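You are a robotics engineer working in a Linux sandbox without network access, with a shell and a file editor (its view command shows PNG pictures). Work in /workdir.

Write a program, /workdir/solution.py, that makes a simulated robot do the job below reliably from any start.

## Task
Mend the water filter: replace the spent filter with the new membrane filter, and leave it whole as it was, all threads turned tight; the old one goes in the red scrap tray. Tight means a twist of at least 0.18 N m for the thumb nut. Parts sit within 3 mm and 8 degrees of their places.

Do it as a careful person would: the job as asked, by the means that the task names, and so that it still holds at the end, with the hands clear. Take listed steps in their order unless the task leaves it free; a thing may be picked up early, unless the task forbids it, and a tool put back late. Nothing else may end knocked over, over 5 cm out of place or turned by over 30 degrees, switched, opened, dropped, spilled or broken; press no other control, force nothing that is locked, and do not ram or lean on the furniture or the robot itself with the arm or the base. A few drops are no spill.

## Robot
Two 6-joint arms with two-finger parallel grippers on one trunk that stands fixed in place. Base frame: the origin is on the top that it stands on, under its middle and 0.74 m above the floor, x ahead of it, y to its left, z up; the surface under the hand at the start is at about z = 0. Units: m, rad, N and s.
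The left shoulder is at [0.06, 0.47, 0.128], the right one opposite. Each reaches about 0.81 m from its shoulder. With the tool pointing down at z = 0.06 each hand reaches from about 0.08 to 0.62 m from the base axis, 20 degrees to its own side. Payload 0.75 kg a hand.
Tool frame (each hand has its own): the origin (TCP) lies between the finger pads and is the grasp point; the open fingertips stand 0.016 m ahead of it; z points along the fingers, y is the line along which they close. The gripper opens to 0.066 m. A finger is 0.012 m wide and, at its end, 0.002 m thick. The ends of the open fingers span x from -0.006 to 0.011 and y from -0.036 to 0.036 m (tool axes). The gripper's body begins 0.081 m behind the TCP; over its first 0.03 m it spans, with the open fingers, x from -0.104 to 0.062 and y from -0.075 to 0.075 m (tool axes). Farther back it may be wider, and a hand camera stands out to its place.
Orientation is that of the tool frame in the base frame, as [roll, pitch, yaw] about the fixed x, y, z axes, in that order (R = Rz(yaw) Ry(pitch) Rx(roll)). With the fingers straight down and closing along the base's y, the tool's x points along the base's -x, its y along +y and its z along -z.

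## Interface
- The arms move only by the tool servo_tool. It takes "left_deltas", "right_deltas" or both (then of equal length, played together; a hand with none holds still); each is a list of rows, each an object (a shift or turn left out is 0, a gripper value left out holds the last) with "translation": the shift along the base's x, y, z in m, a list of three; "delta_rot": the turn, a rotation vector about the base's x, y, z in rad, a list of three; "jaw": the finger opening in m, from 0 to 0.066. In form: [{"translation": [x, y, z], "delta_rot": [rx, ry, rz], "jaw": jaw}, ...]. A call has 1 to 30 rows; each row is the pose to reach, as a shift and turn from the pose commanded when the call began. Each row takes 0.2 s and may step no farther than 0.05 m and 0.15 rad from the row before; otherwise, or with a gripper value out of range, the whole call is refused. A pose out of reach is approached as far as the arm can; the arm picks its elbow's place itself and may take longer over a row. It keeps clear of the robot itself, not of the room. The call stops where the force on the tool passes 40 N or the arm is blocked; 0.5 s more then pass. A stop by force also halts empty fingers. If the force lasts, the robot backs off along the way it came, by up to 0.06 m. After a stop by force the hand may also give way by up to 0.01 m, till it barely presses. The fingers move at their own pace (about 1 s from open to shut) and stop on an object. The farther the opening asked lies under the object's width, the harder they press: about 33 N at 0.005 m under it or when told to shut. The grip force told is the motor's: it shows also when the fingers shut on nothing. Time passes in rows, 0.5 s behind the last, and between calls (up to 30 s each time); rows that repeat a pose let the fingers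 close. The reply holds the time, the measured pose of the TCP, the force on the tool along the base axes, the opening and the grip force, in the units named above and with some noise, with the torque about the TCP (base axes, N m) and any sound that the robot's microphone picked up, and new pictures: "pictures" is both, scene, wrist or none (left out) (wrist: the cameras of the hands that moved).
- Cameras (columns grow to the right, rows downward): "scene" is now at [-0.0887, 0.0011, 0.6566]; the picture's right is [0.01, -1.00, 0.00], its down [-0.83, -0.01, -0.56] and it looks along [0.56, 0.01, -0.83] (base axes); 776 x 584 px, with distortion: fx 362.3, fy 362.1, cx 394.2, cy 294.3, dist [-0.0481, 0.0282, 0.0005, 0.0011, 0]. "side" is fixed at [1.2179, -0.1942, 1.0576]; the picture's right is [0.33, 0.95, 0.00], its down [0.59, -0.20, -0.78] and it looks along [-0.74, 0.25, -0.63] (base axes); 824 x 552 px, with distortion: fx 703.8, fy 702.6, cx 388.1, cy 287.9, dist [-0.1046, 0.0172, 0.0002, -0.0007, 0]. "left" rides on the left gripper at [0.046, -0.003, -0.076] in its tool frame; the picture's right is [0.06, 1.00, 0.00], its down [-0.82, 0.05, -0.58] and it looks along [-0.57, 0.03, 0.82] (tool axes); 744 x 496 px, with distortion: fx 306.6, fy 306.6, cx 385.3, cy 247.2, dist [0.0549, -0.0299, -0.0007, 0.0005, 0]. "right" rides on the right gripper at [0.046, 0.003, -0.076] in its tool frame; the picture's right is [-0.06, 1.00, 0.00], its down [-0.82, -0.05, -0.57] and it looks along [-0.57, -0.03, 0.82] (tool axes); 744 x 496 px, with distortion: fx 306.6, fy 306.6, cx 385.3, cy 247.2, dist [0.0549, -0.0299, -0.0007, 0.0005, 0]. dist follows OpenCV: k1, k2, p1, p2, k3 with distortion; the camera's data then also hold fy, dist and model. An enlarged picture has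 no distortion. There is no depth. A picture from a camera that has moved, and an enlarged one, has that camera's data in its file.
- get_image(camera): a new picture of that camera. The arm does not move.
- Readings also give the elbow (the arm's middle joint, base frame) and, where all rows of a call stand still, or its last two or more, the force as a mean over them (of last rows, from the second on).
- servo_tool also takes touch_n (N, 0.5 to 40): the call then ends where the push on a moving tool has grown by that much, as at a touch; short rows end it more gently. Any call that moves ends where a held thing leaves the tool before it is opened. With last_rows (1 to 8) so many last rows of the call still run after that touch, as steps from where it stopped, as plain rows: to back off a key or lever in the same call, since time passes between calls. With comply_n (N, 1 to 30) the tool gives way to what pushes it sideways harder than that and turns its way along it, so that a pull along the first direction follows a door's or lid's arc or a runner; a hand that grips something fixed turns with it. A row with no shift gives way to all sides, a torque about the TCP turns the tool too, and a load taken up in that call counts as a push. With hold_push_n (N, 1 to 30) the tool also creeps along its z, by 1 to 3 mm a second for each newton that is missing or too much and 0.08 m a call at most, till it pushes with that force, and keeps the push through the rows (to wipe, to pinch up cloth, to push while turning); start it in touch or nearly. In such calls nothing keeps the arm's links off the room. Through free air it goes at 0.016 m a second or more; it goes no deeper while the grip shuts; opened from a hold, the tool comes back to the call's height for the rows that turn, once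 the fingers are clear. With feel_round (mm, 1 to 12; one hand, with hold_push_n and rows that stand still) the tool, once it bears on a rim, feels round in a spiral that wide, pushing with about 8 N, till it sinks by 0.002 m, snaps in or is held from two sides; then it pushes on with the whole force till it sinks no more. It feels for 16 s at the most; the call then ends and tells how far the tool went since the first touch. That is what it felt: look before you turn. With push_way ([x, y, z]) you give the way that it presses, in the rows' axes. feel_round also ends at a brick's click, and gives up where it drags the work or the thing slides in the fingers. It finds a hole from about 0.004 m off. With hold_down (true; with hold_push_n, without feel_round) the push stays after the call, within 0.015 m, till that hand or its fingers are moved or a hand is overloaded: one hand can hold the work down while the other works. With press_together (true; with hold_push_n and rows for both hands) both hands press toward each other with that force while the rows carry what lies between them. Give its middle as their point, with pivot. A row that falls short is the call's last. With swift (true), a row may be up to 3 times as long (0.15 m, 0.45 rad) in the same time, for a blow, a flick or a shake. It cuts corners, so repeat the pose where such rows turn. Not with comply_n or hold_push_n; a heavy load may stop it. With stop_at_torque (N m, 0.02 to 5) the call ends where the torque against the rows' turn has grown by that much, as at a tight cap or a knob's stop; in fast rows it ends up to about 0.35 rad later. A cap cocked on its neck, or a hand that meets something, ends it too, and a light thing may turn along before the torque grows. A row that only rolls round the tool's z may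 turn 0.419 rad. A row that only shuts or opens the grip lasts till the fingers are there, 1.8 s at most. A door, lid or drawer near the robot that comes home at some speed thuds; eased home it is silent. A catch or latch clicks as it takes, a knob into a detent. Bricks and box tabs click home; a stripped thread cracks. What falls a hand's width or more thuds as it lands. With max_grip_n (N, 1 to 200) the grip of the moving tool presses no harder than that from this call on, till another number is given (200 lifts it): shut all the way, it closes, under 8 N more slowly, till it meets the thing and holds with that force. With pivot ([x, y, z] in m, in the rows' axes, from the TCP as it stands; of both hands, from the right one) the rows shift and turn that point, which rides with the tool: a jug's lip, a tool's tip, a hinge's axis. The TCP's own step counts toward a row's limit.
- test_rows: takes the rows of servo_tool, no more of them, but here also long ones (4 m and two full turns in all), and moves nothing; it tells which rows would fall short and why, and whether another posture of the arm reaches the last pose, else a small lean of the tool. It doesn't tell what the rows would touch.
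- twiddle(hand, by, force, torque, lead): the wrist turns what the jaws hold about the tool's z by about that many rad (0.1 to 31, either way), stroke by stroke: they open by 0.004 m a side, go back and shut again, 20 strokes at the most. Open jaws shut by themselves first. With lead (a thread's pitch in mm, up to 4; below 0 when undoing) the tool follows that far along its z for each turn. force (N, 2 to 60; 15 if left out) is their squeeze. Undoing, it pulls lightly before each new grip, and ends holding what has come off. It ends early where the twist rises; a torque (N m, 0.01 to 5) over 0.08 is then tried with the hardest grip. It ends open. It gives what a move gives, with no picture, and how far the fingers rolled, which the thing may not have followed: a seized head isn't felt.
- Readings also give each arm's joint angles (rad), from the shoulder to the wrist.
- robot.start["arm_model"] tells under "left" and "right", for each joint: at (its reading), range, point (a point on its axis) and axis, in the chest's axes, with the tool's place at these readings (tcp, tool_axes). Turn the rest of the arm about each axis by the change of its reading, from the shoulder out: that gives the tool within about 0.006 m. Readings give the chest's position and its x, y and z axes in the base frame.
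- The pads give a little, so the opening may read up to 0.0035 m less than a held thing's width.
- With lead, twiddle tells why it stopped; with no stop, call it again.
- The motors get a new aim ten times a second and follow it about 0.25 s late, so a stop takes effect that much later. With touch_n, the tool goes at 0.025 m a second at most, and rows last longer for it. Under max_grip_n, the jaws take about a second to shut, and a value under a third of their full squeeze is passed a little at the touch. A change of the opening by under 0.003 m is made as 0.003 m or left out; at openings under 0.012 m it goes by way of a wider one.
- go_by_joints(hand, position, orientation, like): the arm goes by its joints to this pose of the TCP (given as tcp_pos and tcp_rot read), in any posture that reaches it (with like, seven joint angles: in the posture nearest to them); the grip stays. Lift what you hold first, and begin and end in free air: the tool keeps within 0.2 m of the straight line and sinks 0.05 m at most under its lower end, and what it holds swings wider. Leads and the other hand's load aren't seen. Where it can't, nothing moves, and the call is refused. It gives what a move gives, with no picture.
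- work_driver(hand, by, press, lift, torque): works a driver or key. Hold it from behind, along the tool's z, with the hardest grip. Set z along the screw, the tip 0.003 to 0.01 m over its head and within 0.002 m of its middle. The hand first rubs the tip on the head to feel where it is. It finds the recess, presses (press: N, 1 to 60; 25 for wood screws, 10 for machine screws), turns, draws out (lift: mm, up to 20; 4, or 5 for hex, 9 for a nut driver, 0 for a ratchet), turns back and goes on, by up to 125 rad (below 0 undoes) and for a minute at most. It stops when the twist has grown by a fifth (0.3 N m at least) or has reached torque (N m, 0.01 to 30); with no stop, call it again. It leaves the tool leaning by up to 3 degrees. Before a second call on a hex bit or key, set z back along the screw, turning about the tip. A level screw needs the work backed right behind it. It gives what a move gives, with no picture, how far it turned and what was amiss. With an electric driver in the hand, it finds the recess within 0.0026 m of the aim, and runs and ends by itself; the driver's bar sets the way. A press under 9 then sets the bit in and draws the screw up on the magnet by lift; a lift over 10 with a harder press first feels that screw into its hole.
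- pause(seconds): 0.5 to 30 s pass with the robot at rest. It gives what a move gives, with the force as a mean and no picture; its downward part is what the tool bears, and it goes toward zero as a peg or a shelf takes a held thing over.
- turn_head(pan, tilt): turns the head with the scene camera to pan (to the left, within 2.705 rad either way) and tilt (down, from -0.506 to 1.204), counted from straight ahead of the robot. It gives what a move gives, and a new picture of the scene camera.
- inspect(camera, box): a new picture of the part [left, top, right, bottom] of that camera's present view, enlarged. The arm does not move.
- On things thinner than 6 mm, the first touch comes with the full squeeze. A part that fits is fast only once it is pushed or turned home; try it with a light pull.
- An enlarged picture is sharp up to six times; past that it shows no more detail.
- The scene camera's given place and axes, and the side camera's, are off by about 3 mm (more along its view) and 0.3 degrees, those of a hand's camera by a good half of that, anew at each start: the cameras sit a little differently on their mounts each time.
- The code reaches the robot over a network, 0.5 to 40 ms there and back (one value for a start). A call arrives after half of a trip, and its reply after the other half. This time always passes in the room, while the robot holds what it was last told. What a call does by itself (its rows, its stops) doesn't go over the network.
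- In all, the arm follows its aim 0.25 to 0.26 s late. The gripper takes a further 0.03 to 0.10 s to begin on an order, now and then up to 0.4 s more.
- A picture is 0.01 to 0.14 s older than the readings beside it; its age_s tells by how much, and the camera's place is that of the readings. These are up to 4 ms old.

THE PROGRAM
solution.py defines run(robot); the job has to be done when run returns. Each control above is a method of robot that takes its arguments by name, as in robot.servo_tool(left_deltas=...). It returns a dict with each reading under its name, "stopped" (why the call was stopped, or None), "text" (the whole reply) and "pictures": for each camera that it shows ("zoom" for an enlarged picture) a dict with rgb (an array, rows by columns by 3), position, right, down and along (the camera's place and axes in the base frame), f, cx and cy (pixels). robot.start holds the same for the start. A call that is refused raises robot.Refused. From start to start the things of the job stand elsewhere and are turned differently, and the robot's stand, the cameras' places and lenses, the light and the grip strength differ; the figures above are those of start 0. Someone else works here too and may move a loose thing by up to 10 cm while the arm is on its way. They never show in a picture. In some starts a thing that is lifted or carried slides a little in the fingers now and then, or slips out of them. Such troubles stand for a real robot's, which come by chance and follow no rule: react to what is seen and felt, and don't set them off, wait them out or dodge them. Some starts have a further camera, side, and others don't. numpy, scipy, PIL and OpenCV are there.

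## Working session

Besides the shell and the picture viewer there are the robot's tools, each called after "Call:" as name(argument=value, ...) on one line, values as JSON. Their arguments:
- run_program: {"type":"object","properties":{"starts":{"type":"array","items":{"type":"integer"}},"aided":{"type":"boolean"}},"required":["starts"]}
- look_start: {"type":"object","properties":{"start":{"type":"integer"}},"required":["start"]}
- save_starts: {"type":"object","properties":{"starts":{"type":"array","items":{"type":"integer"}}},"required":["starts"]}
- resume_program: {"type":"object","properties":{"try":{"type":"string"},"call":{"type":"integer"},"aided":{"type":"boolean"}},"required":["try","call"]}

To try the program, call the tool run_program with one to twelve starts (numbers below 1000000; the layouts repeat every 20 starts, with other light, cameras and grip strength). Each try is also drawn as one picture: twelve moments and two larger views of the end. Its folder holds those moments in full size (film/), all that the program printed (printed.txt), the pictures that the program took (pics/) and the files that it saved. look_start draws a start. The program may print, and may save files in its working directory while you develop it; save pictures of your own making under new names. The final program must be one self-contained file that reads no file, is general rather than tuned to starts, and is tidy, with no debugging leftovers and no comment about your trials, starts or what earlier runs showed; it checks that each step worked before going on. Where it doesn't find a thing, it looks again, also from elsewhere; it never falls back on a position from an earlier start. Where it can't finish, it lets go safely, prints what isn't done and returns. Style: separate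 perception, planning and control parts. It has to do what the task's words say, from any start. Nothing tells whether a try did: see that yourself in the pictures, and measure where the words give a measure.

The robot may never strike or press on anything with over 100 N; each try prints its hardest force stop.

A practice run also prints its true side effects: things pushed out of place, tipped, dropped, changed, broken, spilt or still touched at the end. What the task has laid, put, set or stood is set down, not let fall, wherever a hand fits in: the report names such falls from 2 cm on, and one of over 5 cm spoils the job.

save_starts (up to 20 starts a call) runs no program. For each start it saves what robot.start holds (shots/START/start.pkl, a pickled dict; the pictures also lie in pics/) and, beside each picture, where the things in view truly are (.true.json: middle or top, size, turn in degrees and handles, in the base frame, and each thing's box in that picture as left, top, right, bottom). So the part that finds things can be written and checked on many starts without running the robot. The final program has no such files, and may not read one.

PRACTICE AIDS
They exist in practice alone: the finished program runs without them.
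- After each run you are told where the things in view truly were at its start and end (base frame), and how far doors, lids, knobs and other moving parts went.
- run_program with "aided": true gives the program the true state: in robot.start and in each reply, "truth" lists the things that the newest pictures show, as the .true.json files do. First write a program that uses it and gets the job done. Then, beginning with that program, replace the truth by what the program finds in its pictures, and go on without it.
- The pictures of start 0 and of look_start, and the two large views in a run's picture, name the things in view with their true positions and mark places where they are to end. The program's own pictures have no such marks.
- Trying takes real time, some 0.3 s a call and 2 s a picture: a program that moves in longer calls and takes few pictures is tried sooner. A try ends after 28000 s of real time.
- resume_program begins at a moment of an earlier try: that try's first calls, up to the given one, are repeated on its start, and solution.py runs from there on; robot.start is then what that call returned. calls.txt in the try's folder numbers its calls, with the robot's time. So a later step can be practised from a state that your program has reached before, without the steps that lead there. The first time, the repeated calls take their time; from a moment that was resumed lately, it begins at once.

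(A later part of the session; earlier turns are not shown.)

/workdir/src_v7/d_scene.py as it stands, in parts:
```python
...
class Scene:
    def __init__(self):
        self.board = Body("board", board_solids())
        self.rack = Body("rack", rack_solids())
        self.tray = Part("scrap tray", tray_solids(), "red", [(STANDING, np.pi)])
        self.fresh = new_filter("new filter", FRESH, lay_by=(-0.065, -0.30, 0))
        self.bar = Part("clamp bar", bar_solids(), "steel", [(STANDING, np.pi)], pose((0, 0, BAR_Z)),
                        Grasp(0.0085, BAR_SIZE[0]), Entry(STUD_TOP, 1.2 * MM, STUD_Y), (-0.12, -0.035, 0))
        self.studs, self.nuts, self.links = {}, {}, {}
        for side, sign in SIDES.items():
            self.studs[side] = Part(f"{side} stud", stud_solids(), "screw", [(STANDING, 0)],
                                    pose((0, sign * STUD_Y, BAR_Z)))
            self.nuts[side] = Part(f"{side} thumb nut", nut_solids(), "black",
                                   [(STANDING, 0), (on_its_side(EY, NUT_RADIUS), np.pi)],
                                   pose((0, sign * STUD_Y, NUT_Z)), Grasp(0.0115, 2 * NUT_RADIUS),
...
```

View /workdir/runs/018_start84/film.png

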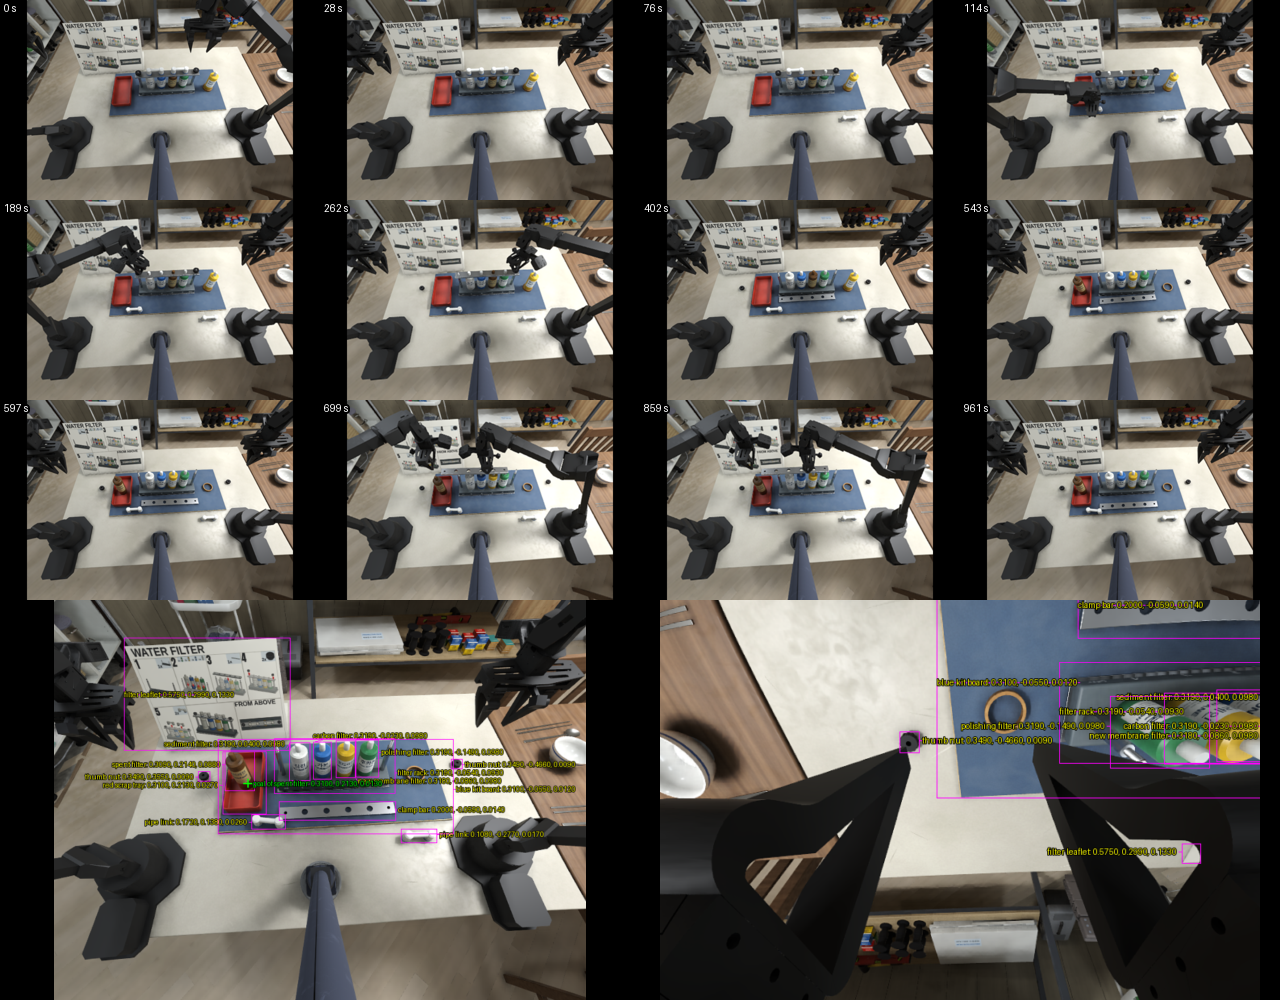

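```bash
cd /workdir && sed -n '230,250p;316,475p' runs/018_start84/trace.txt | sed 's/clamp bar/B/g' | cut -c1-215
```

```text
#240 t371 ===== 5 lift the B off
#241 t378 r go [-0.7 1.9 210.1] miss [0.5 0.8 0.6][-0.0 -0.2 -0.0] q [ 1.03  0.49  0.93 -0.04  1.71 -0.58] lean 0
#242 t378 r look True 0.95/678 corr [2.0 -2.3 0.5][0.3 0.6 0.0] | B err[-0.0 0.4 -0.3] z148.2 tilt 0.0/0 yaw 0.0/0 0.94/219;
#243 t380 r move [-0.6 3.0 180.3] miss [0.5 -0.1 -3.0][-0.3 0.0 0.0]
#244 t380 r look True 0.93/716 corr [0.2 -0.1 0.2][0.0 0.0 0.0] | B err[0.1 0.5 -0.3] z148.2 tilt 0.0/0 yaw -0.0/0 0.91/239;
#245 t381 r settle [0.4 0.0 -3.2][-0.4 0.0 -0.0] -> [-0.5 0.1 0.7][0.1 0.2 -0.1]
#246 t382 r move [0.3 3.3 165.6] miss [-0.3 -0.4 0.0][-0.0 0.1 -0.1]
#246 t382 r settle [-0.4 -0.4 0.0][-0.0 0.1 -0.1] -> [-0.4 -0.4 0.0][-0.0 0.1 -0.1]
#248 t384 r grip (0,) moved [0.2 -0.2 0.1][-0.1 -0.1 0.1] w 0.0375
#249 t386 r move [0.6 3.4 179.0] miss [-0.1 -0.3 4.3][0.1 -0.1 0.0]
#250 t387 r move [0.6 3.6 195.8] miss [-0.1 -0.5 5.1][0.4 -0.2 0.0]
#251 t389 r move [0.7 3.5 214.0] miss [-0.1 -0.4 4.5][0.6 -0.2 0.0]
#252 t389 r look True 0.99/259 corr [0.1 -0.1 -0.3][0.0 0.1 -0.0] | B err[-0.1 -0.4 -0.3] z196.2 tilt 0.4/1 yaw 0.1/0 0.93/422; hold [-0.0 -0.0 0.0][0.2 -0.1 -0.1]
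#253 t392      !! servo_tool stopped in row 6 (right hand): the held thing left the tool; the commanded pose is now the measured one thud
#253 t392 PRINT While trying to lift the B off: the right arm was stopped in row 6 (right hand): the held thing left the tool; the commanded pose is now the measured one.
#255 t393 r grip (0,) moved [0.1 0.1 0.4][0.1 0.0 -0.0] w 0.0
#256 t395 r grip (0.0531,) moved [0.1 0.4 -0.1][0.1 -0.0 -0.0] w 0.0534
#257 t396 r move [-72.0 4.3 254.6] miss [0.3 -1.2 3.9][0.2 -0.2 -0.2]
#259 t402 r go [-77.9 -314.7 300.7] miss [-0.4 -0.2 -0.7][0.2 -0.2 -0.0] q [ 0.54 -0.47  1.78 -0.06  1.83  0.51] lean 0
#262 t402    find True loose B err[3.5 -0.5 -0.5] z9.0 tilt 0.0/0 yaw 0.5/0
#262 t402    recovered
#323 t488 ===== 9 put the B back
#325 t522 r go [-116.7 -7.2 106.6] miss [0.9 -1.0 0.1][0.3 -0.3 0.3] q [ 1.41  0.06  2.05 -0.66  0.6  -0.55] lean 35
#326 t522 r look True 0.78/448 corr [-0.4 0.3 0.8][0.0 -0.0 0.1] | B err[0.5 -0.3 -0.5] z9.0 tilt 0.0/0 yaw 0.8/0 0.69/136;
#327 t523 r move [-116.0 -8.2 110.0] miss [0.7 -0.8 -3.2][-0.3 0.3 -0.3]
#328 t523 r look True 0.80/483 corr [0.0 0.3 0.2][-0.0 0.1 -0.0] | B err[0.7 -0.4 -0.5] z9.0 tilt 0.0/0 yaw 1.0/0 0.70/149;
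#329 t524 r settle [0.9 -1.4 -3.4][-0.2 0.2 -0.1] -> [0.5 -0.7 -0.7][0.1 0.1 0.0]
#330 t527 r move [-77.8 30.3 31.5] miss [-0.5 -1.5 -0.1][-0.2 0.4 0.1]
#332 t528 r settle [-0.6 -1.5 -0.2][-0.2 0.4 0.1] -> [-0.1 -0.1 -0.5][-0.0 0.1 0.3]
#333 t530 r move [-77.4 29.9 27.0] miss [-1.0 -1.1 -3.7][-0.4 0.3 -0.1]
#334 t533 r move [-135.6 -5.8 22.9] miss [0.4 0.5 0.5][-0.1 -0.1 0.0]
#335 t535 r move [-154.0 -25.5 58.6] miss [0.4 1.1 1.2][-0.1 -0.3 -0.1]
#337 t543 r go [-78.8 -313.8 299.6] miss [0.3 -1.5 0.4][-0.1 -0.4 -0.2] q [ 0.55 -0.47  1.79 -0.05  1.82  0.51] lean 0
#339 t543    find True loose B err[-0.7 0.2 -0.5] z9.0 tilt 0.0/0 yaw 2.0/2
#339 t543 PRINT While trying to put the B back: the right hand has no grip on the B.
#340 t543    recovered
#342 t573 r go [-95.9 -41.7 73.9] miss [1.0 -0.1 0.7][0.1 -0.4 0.2] q [ 1.39  0.22  1.89 -0.56  0.98 -0.76] lean 25
#343 t573 r look True 0.85/414 corr [0.3 -0.3 1.3][-0.1 0.0 0.1] | B err[-0.4 -0.5 -0.5] z9.0 tilt 0.0/0 yaw 2.3/2 0.97/241;
#344 t575 r move [-95.0 -41.0 68.1] miss [0.9 -0.8 0.1][0.2 -0.3 -0.2]
#345 t575 r look True 0.85/431 corr [-0.0 0.1 0.0][-0.1 0.0 -0.0] | B err[-0.3 -0.7 -0.5] z9.0 tilt 0.0/0 yaw 2.3/2 0.96/273;
#345 t575 r settle [1.1 -1.2 0.2][0.3 -0.3 -0.2] -> [1.1 -1.2 0.2][0.3 -0.3 -0.2]
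#346 t578 r move [-87.5 -33.5 30.3] miss [0.7 0.2 1.3][0.2 -0.2 0.0]
#347 t579 r settle [0.7 0.3 1.4][0.2 -0.2 0.0] -> [-0.0 0.4 1.0][0.2 -0.0 0.1]
#348 t581 r move [-85.6 -32.2 28.9] miss [-1.2 -1.0 -5.2][-0.5 0.3 -0.4]
#349 t584 r move [-132.5 -65.0 29.3] miss [-0.7 -3.0 -5.6][-1.2 0.4 -0.7]
#350 t585 r move [-142.7 -76.1 71.1] miss [1.0 0.0 0.8][0.0 -0.1 0.0]
#352 t593 r go [-80.2 -315.9 299.8] miss [0.5 0.4 0.2][0.0 -0.2 -0.2] q [ 0.54 -0.48  1.79 -0.05  1.82  0.51] lean 0
#354 t593    find True loose B err[-0.6 0.3 -0.5] z9.0 tilt 0.0/0 yaw -0.7/-1
#354 t593 PRINT While trying to put the B back: the right hand has no grip on the B.
#355 t593    recovered
#356 t609 r go [-103.7 26.7 78.7] miss [-1.2 -1.7 -0.4][-0.4 0.3 -0.1] q [ 1.33  0.51  1.36 -0.21  1.35 -0.23] lean 10
#357 t609 r look True 0.81/400 corr [0.1 -0.3 0.4][0.1 0.0 -0.1] | B err[-0.4 -1.0 -0.5] z9.0 tilt 0.0/0 yaw -1.1/-1 0.95/243;
#358 t612 r move [-99.9 22.8 39.2] miss [-0.2 1.2 0.7][-0.2 0.2 -0.2]
#359 t612 r look True 0.74/282 corr [-0.1 -0.0 0.5][0.1 -0.0 0.1] | B err[-0.4 -0.5 -0.5] z9.0 tilt 0.0/0 yaw -1.1/-1 0.94/182;
#359 t612 r settle [-0.1 1.7 0.2][-0.3 0.2 -0.4] -> [-0.1 1.7 0.2][-0.3 0.2 -0.4]
#360 t615 r move [-98.4 24.7 32.9] miss [-0.9 -0.1 0.7][0.1 -0.1 -0.1]
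#361 t616 r settle [-0.8 -0.1 0.7][0.1 -0.1 -0.1] -> [0.1 -0.3 0.6][0.1 -0.4 -0.1]
#362 t617 r move [-98.5 24.2 27.3] miss [-0.7 0.4 -1.7][0.0 0.1 -0.1]
#363 t619 r move [-119.0 24.2 30.7] miss [-8.3 0.4 -5.1][-0.3 0.7 0.1]
#364 t620 r move [-125.4 23.6 72.9] miss [0.3 0.7 2.4][0.1 -0.0 -0.1]
#365 t626 r go [-80.3 -313.8 300.3] miss [1.2 -0.6 -0.3][0.2 -0.4 -0.2] q [ 0.55 -0.48  1.79 -0.06  1.83  0.51] lean 0
#367 t626    find False lost B err[-7.4 -1.5 -0.5] z9.0 tilt 0.0/0 yaw -1.1/2
#368 t633 r go [-157.3 -12.8 222.3] miss [-0.7 0.1 -2.3][-0.1 -0.0 -0.2] q [ 1.35  0.19  1.35 -0.05  1.59  1.31] lean 0
#369 t633 r look True 0.84/594 corr [0.4 -0.1 -0.4][-0.0 -0.2 -0.0] |
#369 t633    find True loose B err[2.4 -63.5 -0.5] z9.0 tilt 0.0/0 yaw 2.1/2
#370 t641 r go [-108.2 -72.3 73.0] miss [0.0 0.1 -1.5][-0.2 -0.1 -0.0] q [ 1.18  0.17  1.89 -0.05  1.06 -0.46] lean 0
#371 t641 r look True 0.80/637 corr [0.2 -0.1 0.7][-0.1 0.0 0.1] | B err[2.6 -63.8 -0.5] z9.0 tilt 0.0/0 yaw 2.1/2 0.93/362;
#372 t645 r move [-107.2 -72.6 38.9] miss [-0.8 0.1 -0.8][-0.0 -0.0 0.2]
#373 t645 r look True 0.85/636 corr [0.0 -0.4 -0.0][-0.0 0.0 0.1] | B err[2.6 -64.4 -0.5] z9.0 tilt 0.0/0 yaw 2.1/2 0.91/417;
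#373 t645 r settle [-0.8 -0.1 -0.8][-0.0 -0.1 0.2] -> [-0.8 -0.1 -0.8][-0.0 -0.1 0.2]
#374 t648 r move [-107.6 -73.0 26.9] miss [-0.5 -0.2 -0.4][-0.3 0.1 -0.1]
#374 t648 r settle [-0.6 -0.3 -0.3][-0.3 0.1 -0.1] -> [-0.6 -0.3 -0.3][-0.3 0.1 -0.1]
#376 t650 r grip (0,) moved [0.3 0.3 -0.1][0.0 -0.1 0.1] w 0.0375
#377 t653 r move [-107.6 -74.0 75.1] miss [0.3 1.3 4.5][0.7 -0.2 -0.2]
#378 t653 r look True 0.72/226 corr [-0.1 0.0 0.0][0.0 0.1 -0.0] | B err[3.0 -63.6 0.8] z57.3 tilt 0.8/1 yaw 2.6/2 0.91/412; hold [-0.2 0.1 0.0][-0.4 -0.2 -0.3]
#379 t658 r go [1.3 2.0 213.8] miss [-1.5 0.8 5.0][0.4 -0.0 0.1] q [ 1.04  0.5   0.91 -0.07  1.72 -0.57] lean 1
#380 t658 r look True 0.96/261 corr [-0.0 0.1 -0.2][0.1 0.1 -0.0] | B err[0.4 -62.9 0.8] z196.2 tilt 0.7/1 yaw 0.4/0 0.83/370; hold [-0.1 0.0 -0.4][-0.2 0.1 -0.3]
#381 t664 l go [-3.0 259.0 236.2] miss [0.4 0.9 -0.2][0.1 0.3 0.0] q [ 0.82  0.03  1.51 -0.02  1.58 -0.77] lean 0
#382 t664 l look True 0.76/650 corr [0.2 0.7 -0.3][-0.1 -0.0 -0.0] | B err[-0.5 -63.0 1.0] z196.4 tilt 0.7/1 yaw 0.5/0 0.81/157;
#383 t667 r move [-0.1 2.5 194.2] miss [-0.3 -0.1 3.0][0.5 -0.3 -0.0]
#384 t667 r look True 0.93/268 corr [0.0 -0.1 0.1][0.1 0.1 0.0] | B err[0.0 -63.3 0.1] z176.6 tilt 0.2/0 yaw 0.6/0 0.88/392; hold [-0.2 0.1 -0.2][-0.2 -0.0 -0.3]
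#385 t667 l look True 0.78/652 corr [0.4 -1.1 0.3][-0.2 0.1 -0.2] | B err[-0.1 -63.3 0.2] z176.6 tilt 0.2/0 yaw 0.7/0 0.74/166;
#386 t670 r settle [0.2 0.0 3.4][0.3 -0.4 -0.3] -> [0.3 0.2 -0.2][-0.2 -0.1 0.0]
#387 t671 r push -3.0 moved [0.7 0.4 -4.1][-0.4 0.3 -0.1] [0.3 2.5 193.7] F [-2.6, -2.9, 2.0] w 0.0375
#388 t672 r push -3.0 moved [0.1 0.4 -2.6][-0.2 0.1 0.1] [0.4 2.9 191.2] F [-7.0, -12.6, -1.9] w 0.0375
#389 t673 r push -3.0 moved [0.1 -0.0 -0.0][-0.1 -0.0 0.0] [0.5 2.9 191.1] F [-7.6, -11.7, 1.2] w 0.0375
#390 t674 r push -4.5 moved [-0.0 0.1 -0.0][0.0 -0.0 0.0] [0.5 3.0 191.1] F [-5.8, -10.0, 4.9] w 0.0375
#390 t674    MISSED [0.4 0.1 25.3][-0.1 0.2 -0.0]
#391 t675 r move [-1.3 2.1 199.1] miss [0.7 0.2 -1.4][-0.0 0.1 -0.0]
#392 t675 r look True 0.93/255 corr [0.2 -0.2 -0.2][-0.0 -0.0 -0.0] | B err[0.3 -62.8 -2.0] z181.4 tilt 1.9/2 yaw 0.3/0 0.83/378; hold [-0.3 0.1 -0.4][-0.3 -1.4 -0.3]
#393 t675 l look True 0.77/708 corr [0.8 -0.5 0.2][-0.1 0.0 0.0] | B err[0.1 -62.6 -2.4] z181.0 tilt 1.8/2 yaw 0.3/0 0.78/171;
#396 t680 r settle [-1.3 0.9 -1.0][-1.4 0.1 -1.0] -> [0.0 0.2 -0.3][0.0 -0.1 0.1]
#397 t681 r push -3.0 moved [0.3 0.4 -4.5][-0.5 0.3 -0.0] [-0.1 2.6 193.6] F [-3.5, -5.6, -0.3] w 0.0375
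#398 t682 r push -3.0 moved [0.1 0.4 -2.5][-0.3 0.1 0.0] [-0.0 3.0 191.1] F [-2.7, -5.4, 4.0] w 0.0375
#399 t683 r push -3.0 moved [0.1 -0.0 0.0][0.0 -0.0 -0.0] [0.1 3.0 191.1] F [-4.4, -7.5, 5.3] w 0.0375
#400 t684 r push -4.5 moved [-0.1 0.0 0.0][-0.1 0.1 0.1] [-0.0 3.0 191.2] F [-8.4, -16.2, 1.8] w 0.0375
#400 t684    MISSED [-0.3 -0.1 25.2][-0.5 0.3 -0.0]
#401 t685 r move [-0.1 2.9 197.1] miss [-0.4 -0.1 0.7][0.1 -0.0 0.1]
#402 t685 r look True 0.95/272 corr [-0.2 -0.1 0.1][0.1 0.0 0.0] | B err[-1.0 -63.4 -1.7] z179.8 tilt 2.0/2 yaw -0.7/-1 0.82/383; hold [-0.4 0.1 -0.3][-0.5 -3.1 -0.2]
#403 t685 l look True 0.78/714 corr [0.3 -0.2 0.1][-0.0 -0.0 -0.0] | B err[-1.4 -63.4 -1.7] z179.7 tilt 2.0/2 yaw -0.6/-1 0.81/179;
#411 t695 r settle [0.1 -0.1 0.3][-1.6 -0.2 0.0] -> [-0.7 -1.1 -0.6][-0.1 0.1 -0.0]
#412 t696 r push -3.0 moved [0.4 0.1 -4.1][-0.4 0.3 -0.1] [0.7 4.3 193.9] F [-7.1, -10.9, -3.1] w 0.0375
#413 t697 r push -3.0 moved [-0.1 0.7 -1.0][-0.0 0.1 -0.0] [0.6 5.1 192.9] F [2.3, 2.6, 6.4] w 0.0375
#414 t698 r push -3.0 moved [0.3 0.2 -1.9][-0.1 0.2 0.1] [0.9 5.3 191.0] F [-2.6, -4.0, 2.1] w 0.0375
#415 t699 r push -3.0 moved [0.1 0.0 -0.2][-0.0 0.0 -0.0] [1.0 5.3 190.8] F [-5.4, -8.3, 2.3] w 0.0375
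#416 t700 r push -3.0 moved [0.0 0.0 0.0][-0.0 -0.0 -0.0] [1.0 5.3 190.8] F [-2.5, -2.2, 7.4] w 0.0375
#417 t701 r push -4.5 moved [0.1 -0.0 -0.0][0.0 -0.0 -0.0] [1.1 5.3 190.8] F [-0.3, -0.9, 10.5] w 0.0375
#417 t701    MISSED [0.7 1.9 25.2][-0.0 0.2 0.1]
#418 t702 r move [-0.6 2.6 198.0] miss [0.2 0.5 -0.6][0.0 0.1 -0.0]
#419 t702 r look True 0.95/276 corr [-0.1 -0.1 -0.0][0.0 0.0 -0.0] | B err[-1.1 -63.0 -1.9] z180.5 tilt 1.8/2 yaw -0.7/-1 0.86/400; hold [-0.6 0.2 -0.2][-0.7 -4.4 -0.2]
#420 t702 l look True 0.78/712 corr [0.0 -0.2 -0.2][0.0 -0.1 -0.0] | B err[-0.9 -63.0 -1.7] z180.8 tilt 1.7/2 yaw -0.7/-1 0.75/168;
#422 t706 r settle [0.9 0.5 -0.8][-1.3 -0.1 0.0] -> [0.0 0.1 0.9][-0.1 -0.0 -0.0]
#423 t707 r push -3.0 moved [0.5 0.4 -3.6][-0.3 0.3 -0.0] [0.5 3.7 192.7] F [-5.5, -10.3, -2.0] w 0.0375
#424 t708 r push -3.0 moved [-0.0 1.0 -1.8][-0.1 0.1 -0.0] [0.4 4.7 190.9] F [-9.5, -17.2, -4.9] w 0.0375
#425 t709 r push -3.0 moved [0.1 0.1 -0.1][-0.2 0.1 0.1] [0.5 4.8 190.8] F [-6.5, -12.6, 1.6] w 0.0375
#426 t710 r push -4.5 moved [-0.0 0.0 0.0][0.0 0.0 -0.1] [0.5 4.8 190.8] F [-6.2, -13.6, 2.0] w 0.0375
#426 t710    MISSED [-0.3 1.0 25.4][-0.1 0.3 0.0]
#427 t711 r move [0.2 3.1 196.7] miss [-0.1 -0.5 0.5][-0.1 -0.1 -0.0]
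#428 t711 r look True 0.95/282 corr [-0.1 -0.3 0.1][0.0 -0.0 -0.0] | B err[-1.1 -62.9 -2.5] z179.0 tilt 2.3/2 yaw -0.6/-1 0.86/380; hold [-0.8 0.1 0.2][-0.6 -6.0 -0.3]
#429 t711 l look True 0.74/693 corr [0.1 -0.1 -0.3][-0.0 0.0 -0.0] | B err[-1.5 -62.9 -2.4] z179.0 tilt 2.2/2 yaw -0.4/-1 0.63/140;
#430 t714 r settle [-0.3 -0.5 1.0][-1.8 0.0 -0.1] -> [-0.4 0.3 0.7][-0.2 0.1 -0.2]
#431 t715 r push -3.0 moved [0.5 0.8 -3.2][-0.1 0.2 0.0] [0.6 3.4 193.7] F [1.4, 3.3, 4.8] w 0.0375
#432 t716 r push -3.0 moved [0.1 1.1 -2.6][-0.0 0.2 -0.0] [0.7 4.5 191.2] F [-6.5, -12.3, -3.9] w 0.0375
#433 t717 r push -3.0 moved [-0.0 0.1 -0.0][-0.1 0.0 0.1] [0.7 4.6 191.2] F [-2.4, -4.1, 6.4] w 0.0375
#434 t718 r push -4.5 moved [-0.1 0.0 0.0][-0.0 0.1 -0.0] [0.6 4.6 191.2] F [-9.2, -19.2, -0.9] w 0.0375
#434 t718 PRINT While trying to put the B back: the B has swung in the fingers.
#435 t720 l move [-0.6 256.9 281.2] miss [0.2 0.0 -0.1][-0.0 -0.0 -0.1]
#437 t721 r grip (0,) moved [-0.1 0.0 0.2][-0.1 0.0 0.0] w 0.0375
#438 t723 r move [1.0 4.7 236.2] miss [-0.5 -0.2 0.1][0.0 0.1 0.1]
#439 t728 l go [-77.9 423.6 299.6] miss [0.7 1.3 0.4][0.1 -0.2 0.3] q [ 0.52 -0.48  1.8  -0.02  1.82  0.49] lean 0
#440 t733 r go [-77.9 -314.9 301.2] miss [0.7 -0.2 -1.2][0.0 -0.0 -0.1] q [ 0.55 -0.48  1.79 -0.06  1.82  0.51] lean 0
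#441 t733    recovered
#443 t742 r go [-118.5 -35.7 72.7] miss [0.5 -0.3 -1.1][0.0 0.1 -0.2] q [ 1.27  0.32  1.68 -0.11  1.22 -0.32] lean 6
#444 t742 r look True 0.64/201 corr [0.1 0.0 -0.4][-0.1 0.0 0.0] | B err[0.1 -64.1 -1.5] z54.9 tilt 0.8/1 yaw 0.2/0 0.90/435; hold [-0.7 0.1 -0.1][-0.8 -6.8 -0.2]
#445 t746 r move [-118.7 -33.7 37.6] miss [-0.2 -1.7 -7.3][-0.8 -0.1 0.1]
#446 t746 r look True 0.74/148 corr [-0.3 -0.1 -0.0][0.0 -0.0 0.1] | B err[-0.0 -63.5 -8.0] z20.5 tilt 6.6/7 yaw -0.1/0 0.87/411; hold [-1.1 0.2 -0.4][-1.1 -12.6 0.0]
#449 t748 r settle [0.2 -2.3 -7.4][-6.6 -0.3 0.2] -> [0.5 0.5 1.0][-0.4 -0.2 -0.3]
#450 t750 r push -3.0 moved [-0.4 -0.6 -3.0][-0.4 0.2 -0.1] [-119.8 -35.4 25.5] F [-1.5, -5.5, 9.2] w 0.0375
#451 t751 r push -3.0 moved [0.0 0.1 0.0][-0.0 0.0 -0.0] [-119.8 -35.3 25.5] F [-3.6, -13.3, 13.1] w 0.0375
#452 t752 r push -4.5 moved [0.1 -0.0 -0.1][-0.1 0.2 0.2] [-119.7 -35.3 25.5] F [-2.5, -7.3, 16.9] w 0.0375
#454 t754 r grip (0.0531,) moved [1.5 0.7 0.4][0.1 -0.3 -0.0] w 0.0537
#455 t755 r move [-119.0 -32.9 71.9] miss [0.1 -1.8 -1.1][-0.2 -0.3 -0.1]
#456 t755 r look True 0.76/592 corr [0.4 0.1 0.5][0.0 0.2 -0.0] | B err[0.9 -63.9 -0.5] z9.0 tilt 0.0/0 yaw 0.4/0 0.88/373;
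#457 t758 r go [-119.1 -37.3 72.2] miss [-0.3 -0.6 -0.7][-0.3 0.3 0.1] q [ 1.25  0.26  1.77 -0.06  1.09 -0.36] lean 0
#458 t758 r look True 0.76/605 corr [0.4 -0.3 0.2][-0.0 0.2 0.0] | B err[1.0 -63.9 -0.5] z9.0 tilt 0.0/0 yaw 0.4/0 0.90/357;
#459 t761 r move [-119.8 -38.8 34.2] miss [0.4 0.9 3.9][0.5 0.1 -0.1]
#460 t761 r look True 0.84/621 corr [-0.2 -0.2 0.1][-0.1 -0.0 0.1] | B err[1.1 -64.4 -0.5] z9.0 tilt 0.0/0 yaw 0.5/0 0.91/420;
#461 t762 r settle [0.7 0.7 3.8][0.6 0.2 -0.0] -> [-0.6 0.1 0.5][0.1 0.0 -0.1]
#462 t764 r move [-119.4 -39.1 25.9] miss [0.1 0.8 0.6][0.3 0.0 -0.0]
#463 t765 r settle [0.1 0.8 0.6][0.3 0.0 -0.0] -> [-0.1 0.5 0.6][0.1 0.1 -0.3]
#465 t767 r grip (0,) moved [0.3 0.2 0.1][0.1 -0.1 0.1] w 0.0375
#466 t769 r move [-118.9 -39.1 77.1] miss [0.0 0.5 1.7][0.3 0.0 -0.4]
#467 t769 r look True 0.58/195 corr [-0.2 0.0 0.1][0.0 0.1 -0.0] | B err[1.3 -63.9 0.5] z60.0 tilt 0.7/0 yaw 0.9/1 0.90/406; hold [-0.1 0.1 0.2][-0.6 -0.2 -0.1]
#468 t774 r go [1.5 2.1 213.7] miss [-1.7 0.2 4.4][0.5 0.2 0.2] q [ 1.05  0.51  0.9  -0.08  1.73 -0.56] lean 1
#469 t774 r look True 0.97/273 corr [-0.4 -0.0 -0.1][0.1 -0.1 -0.1] | B err[-1.1 -62.9 1.6] z197.0 tilt 1.2/1 yaw -0.6/-1 0.80/360; hold [0.0 -0.0 -0.3][-0.2 0.3 -0.1]
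#470 t780 l go [2.4 259.3 236.0] miss [-0.9 0.7 -0.0][0.1 0.1 0.0] q [ 0.8   0.04  1.5  -0.02  1.59 -0.8 ] lean 0
#471 t780 l look True 0.75/639 corr [-1.6 2.6 -0.3][0.3 -0.1 0.2] | B err[-1.2 -63.9 0.7] z197.2 tilt 1.2/1 yaw -0.6/-1 0.76/139;
#472 t783 r move [0.1 1.4 196.4] miss [-0.3 0.4 0.1][0.1 0.1 -0.0]
#473 t783 r look True 0.92/267 corr [0.0 -0.1 -0.1][0.1 0.0 -0.0] | B err[-1.0 -63.4 0.2] z179.6 tilt 0.5/0 yaw -0.4/-1 0.82/371; hold [0.0 0.0 -0.3][-0.2 0.3 -0.0]
#474 t783 l look True 0.77/663 corr [0.3 -0.3 0.4][-0.0 -0.0 -0.0] | B err[-1.6 -63.2 -0.1] z179.3 tilt 0.5/0 yaw -0.3/-1 0.80/170;
#474 t783 r settle [0.1 0.3 0.7][0.0 0.1 -0.1] -> [0.1 0.3 0.7][0.0 0.1 -0.1]
#475 t786 r push -3.0 moved [0.3 -0.5 -5.3][-0.6 0.5 -0.0] [0.5 0.8 191.0] F [-6.9, -12.6, -2.2] w 0.0375
#476 t787 r push -3.0 moved [0.4 -0.3 -1.0][-0.1 0.1 0.1] [0.9 0.5 190.0] F [-3.7, -7.9, 3.2] w 0.0375
#477 t788 r push -3.0 moved [-0.2 0.0 -4.2][-0.6 0.4 0.0] [0.7 0.5 185.8] F [0.6, 0.6, 5.0] w 0.0375
#478 t788 r look True 0.87/289 corr [0.1 -0.3 -0.1][-0.0 -0.0 0.0] | B err[-0.4 -63.7 2.4] z168.9 tilt 1.8/2 yaw -0.1/0 0.87/379; hold [0.1 -0.1 -0.1][0.2 1.1 -0.3]
#479 t789 r move [-0.1 -0.2 179.8] miss [0.8 -0.2 -3.0][-0.4 0.1 0.1]
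#480 t790 r move [0.2 -0.2 179.8] miss [0.5 -0.2 -9.0][-0.8 0.2 -0.0]
#481 t791 r push -3.0 moved [-0.0 0.1 0.0][-0.0 0.1 -0.1] [0.2 -0.1 179.8] F [-4.0, -7.5, 6.1] w 0.0375
#482 t792 r push -5.0 moved [-0.1 0.0 0.0][-0.0 0.0 0.0] [0.1 -0.1 179.8] F [-3.6, -5.6, 8.0] w 0.0375
#483 t794 r push -8.0 moved [0.1 0.0 -0.1][-0.0 -0.0 -0.0] [0.2 -0.1 179.7] F [-3.2, -6.8, 14.5] w 0.0375
#484 t795 r push -3.0 moved [-0.1 0.0 0.1][-0.0 0.0 0.0] [0.1 -0.1 179.8] F [-2.9, -4.9, 5.7] w 0.0375
#485 t796 r push -5.0 moved [0.0 0.0 -0.1][-0.0 0.1 0.0] [0.1 -0.1 179.8] F [-7.5, -13.1, 4.5] w 0.0375
#486 t797 r push -8.0 moved [0.0 0.0 0.0][-0.0 0.0 0.0] [0.1 -0.1 179.8] F [-5.8, -9.9, 9.9] w 0.0375
#487 t797 r look True 0.84/349 corr [0.1 1.1 -0.0][-0.0 0.0 -0.0] | B err[-0.1 -62.1 5.9] z162.3 tilt 4.6/6 yaw -0.0/0 0.86/281; hold [0.3 -0.0 0.4][-0.1 6.4 -0.4]
#488 t799 r move [0.7 2.0 231.9] miss [0.4 -0.2 0.6][0.3 -0.1 -0.1]
#489 t799 r look True 0.97/254 corr [-0.2 -0.1 -0.0][0.0 0.1 -0.0] | B err[0.4 -62.3 6.7] z215.2 tilt 5.8/6 yaw 0.1/0 0.83/345; hold [0.7 -0.2 -0.3][0.6 7.3 -0.4]
#489 t799 PRINT While trying to put the B back: the B does not go home.
#490 t801 l move [1.1 261.5 281.0] miss [0.4 0.7 0.0][0.2 0.0 0.3]
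#492 t802 r grip (0,) moved [0.0 -0.0 0.5][-0.0 -0.0 0.0] w 0.0375
#493 t804 r move [0.6 1.9 276.5] miss [-0.0 0.0 0.9][0.2 0.0 -0.1]
#494 t809 l go [-78.7 424.9 299.6] miss [-0.8 1.0 0.4][0.3 -0.2 0.3] q [ 0.51 -0.47  1.79 -0.01  1.82  0.48] lean 0
```

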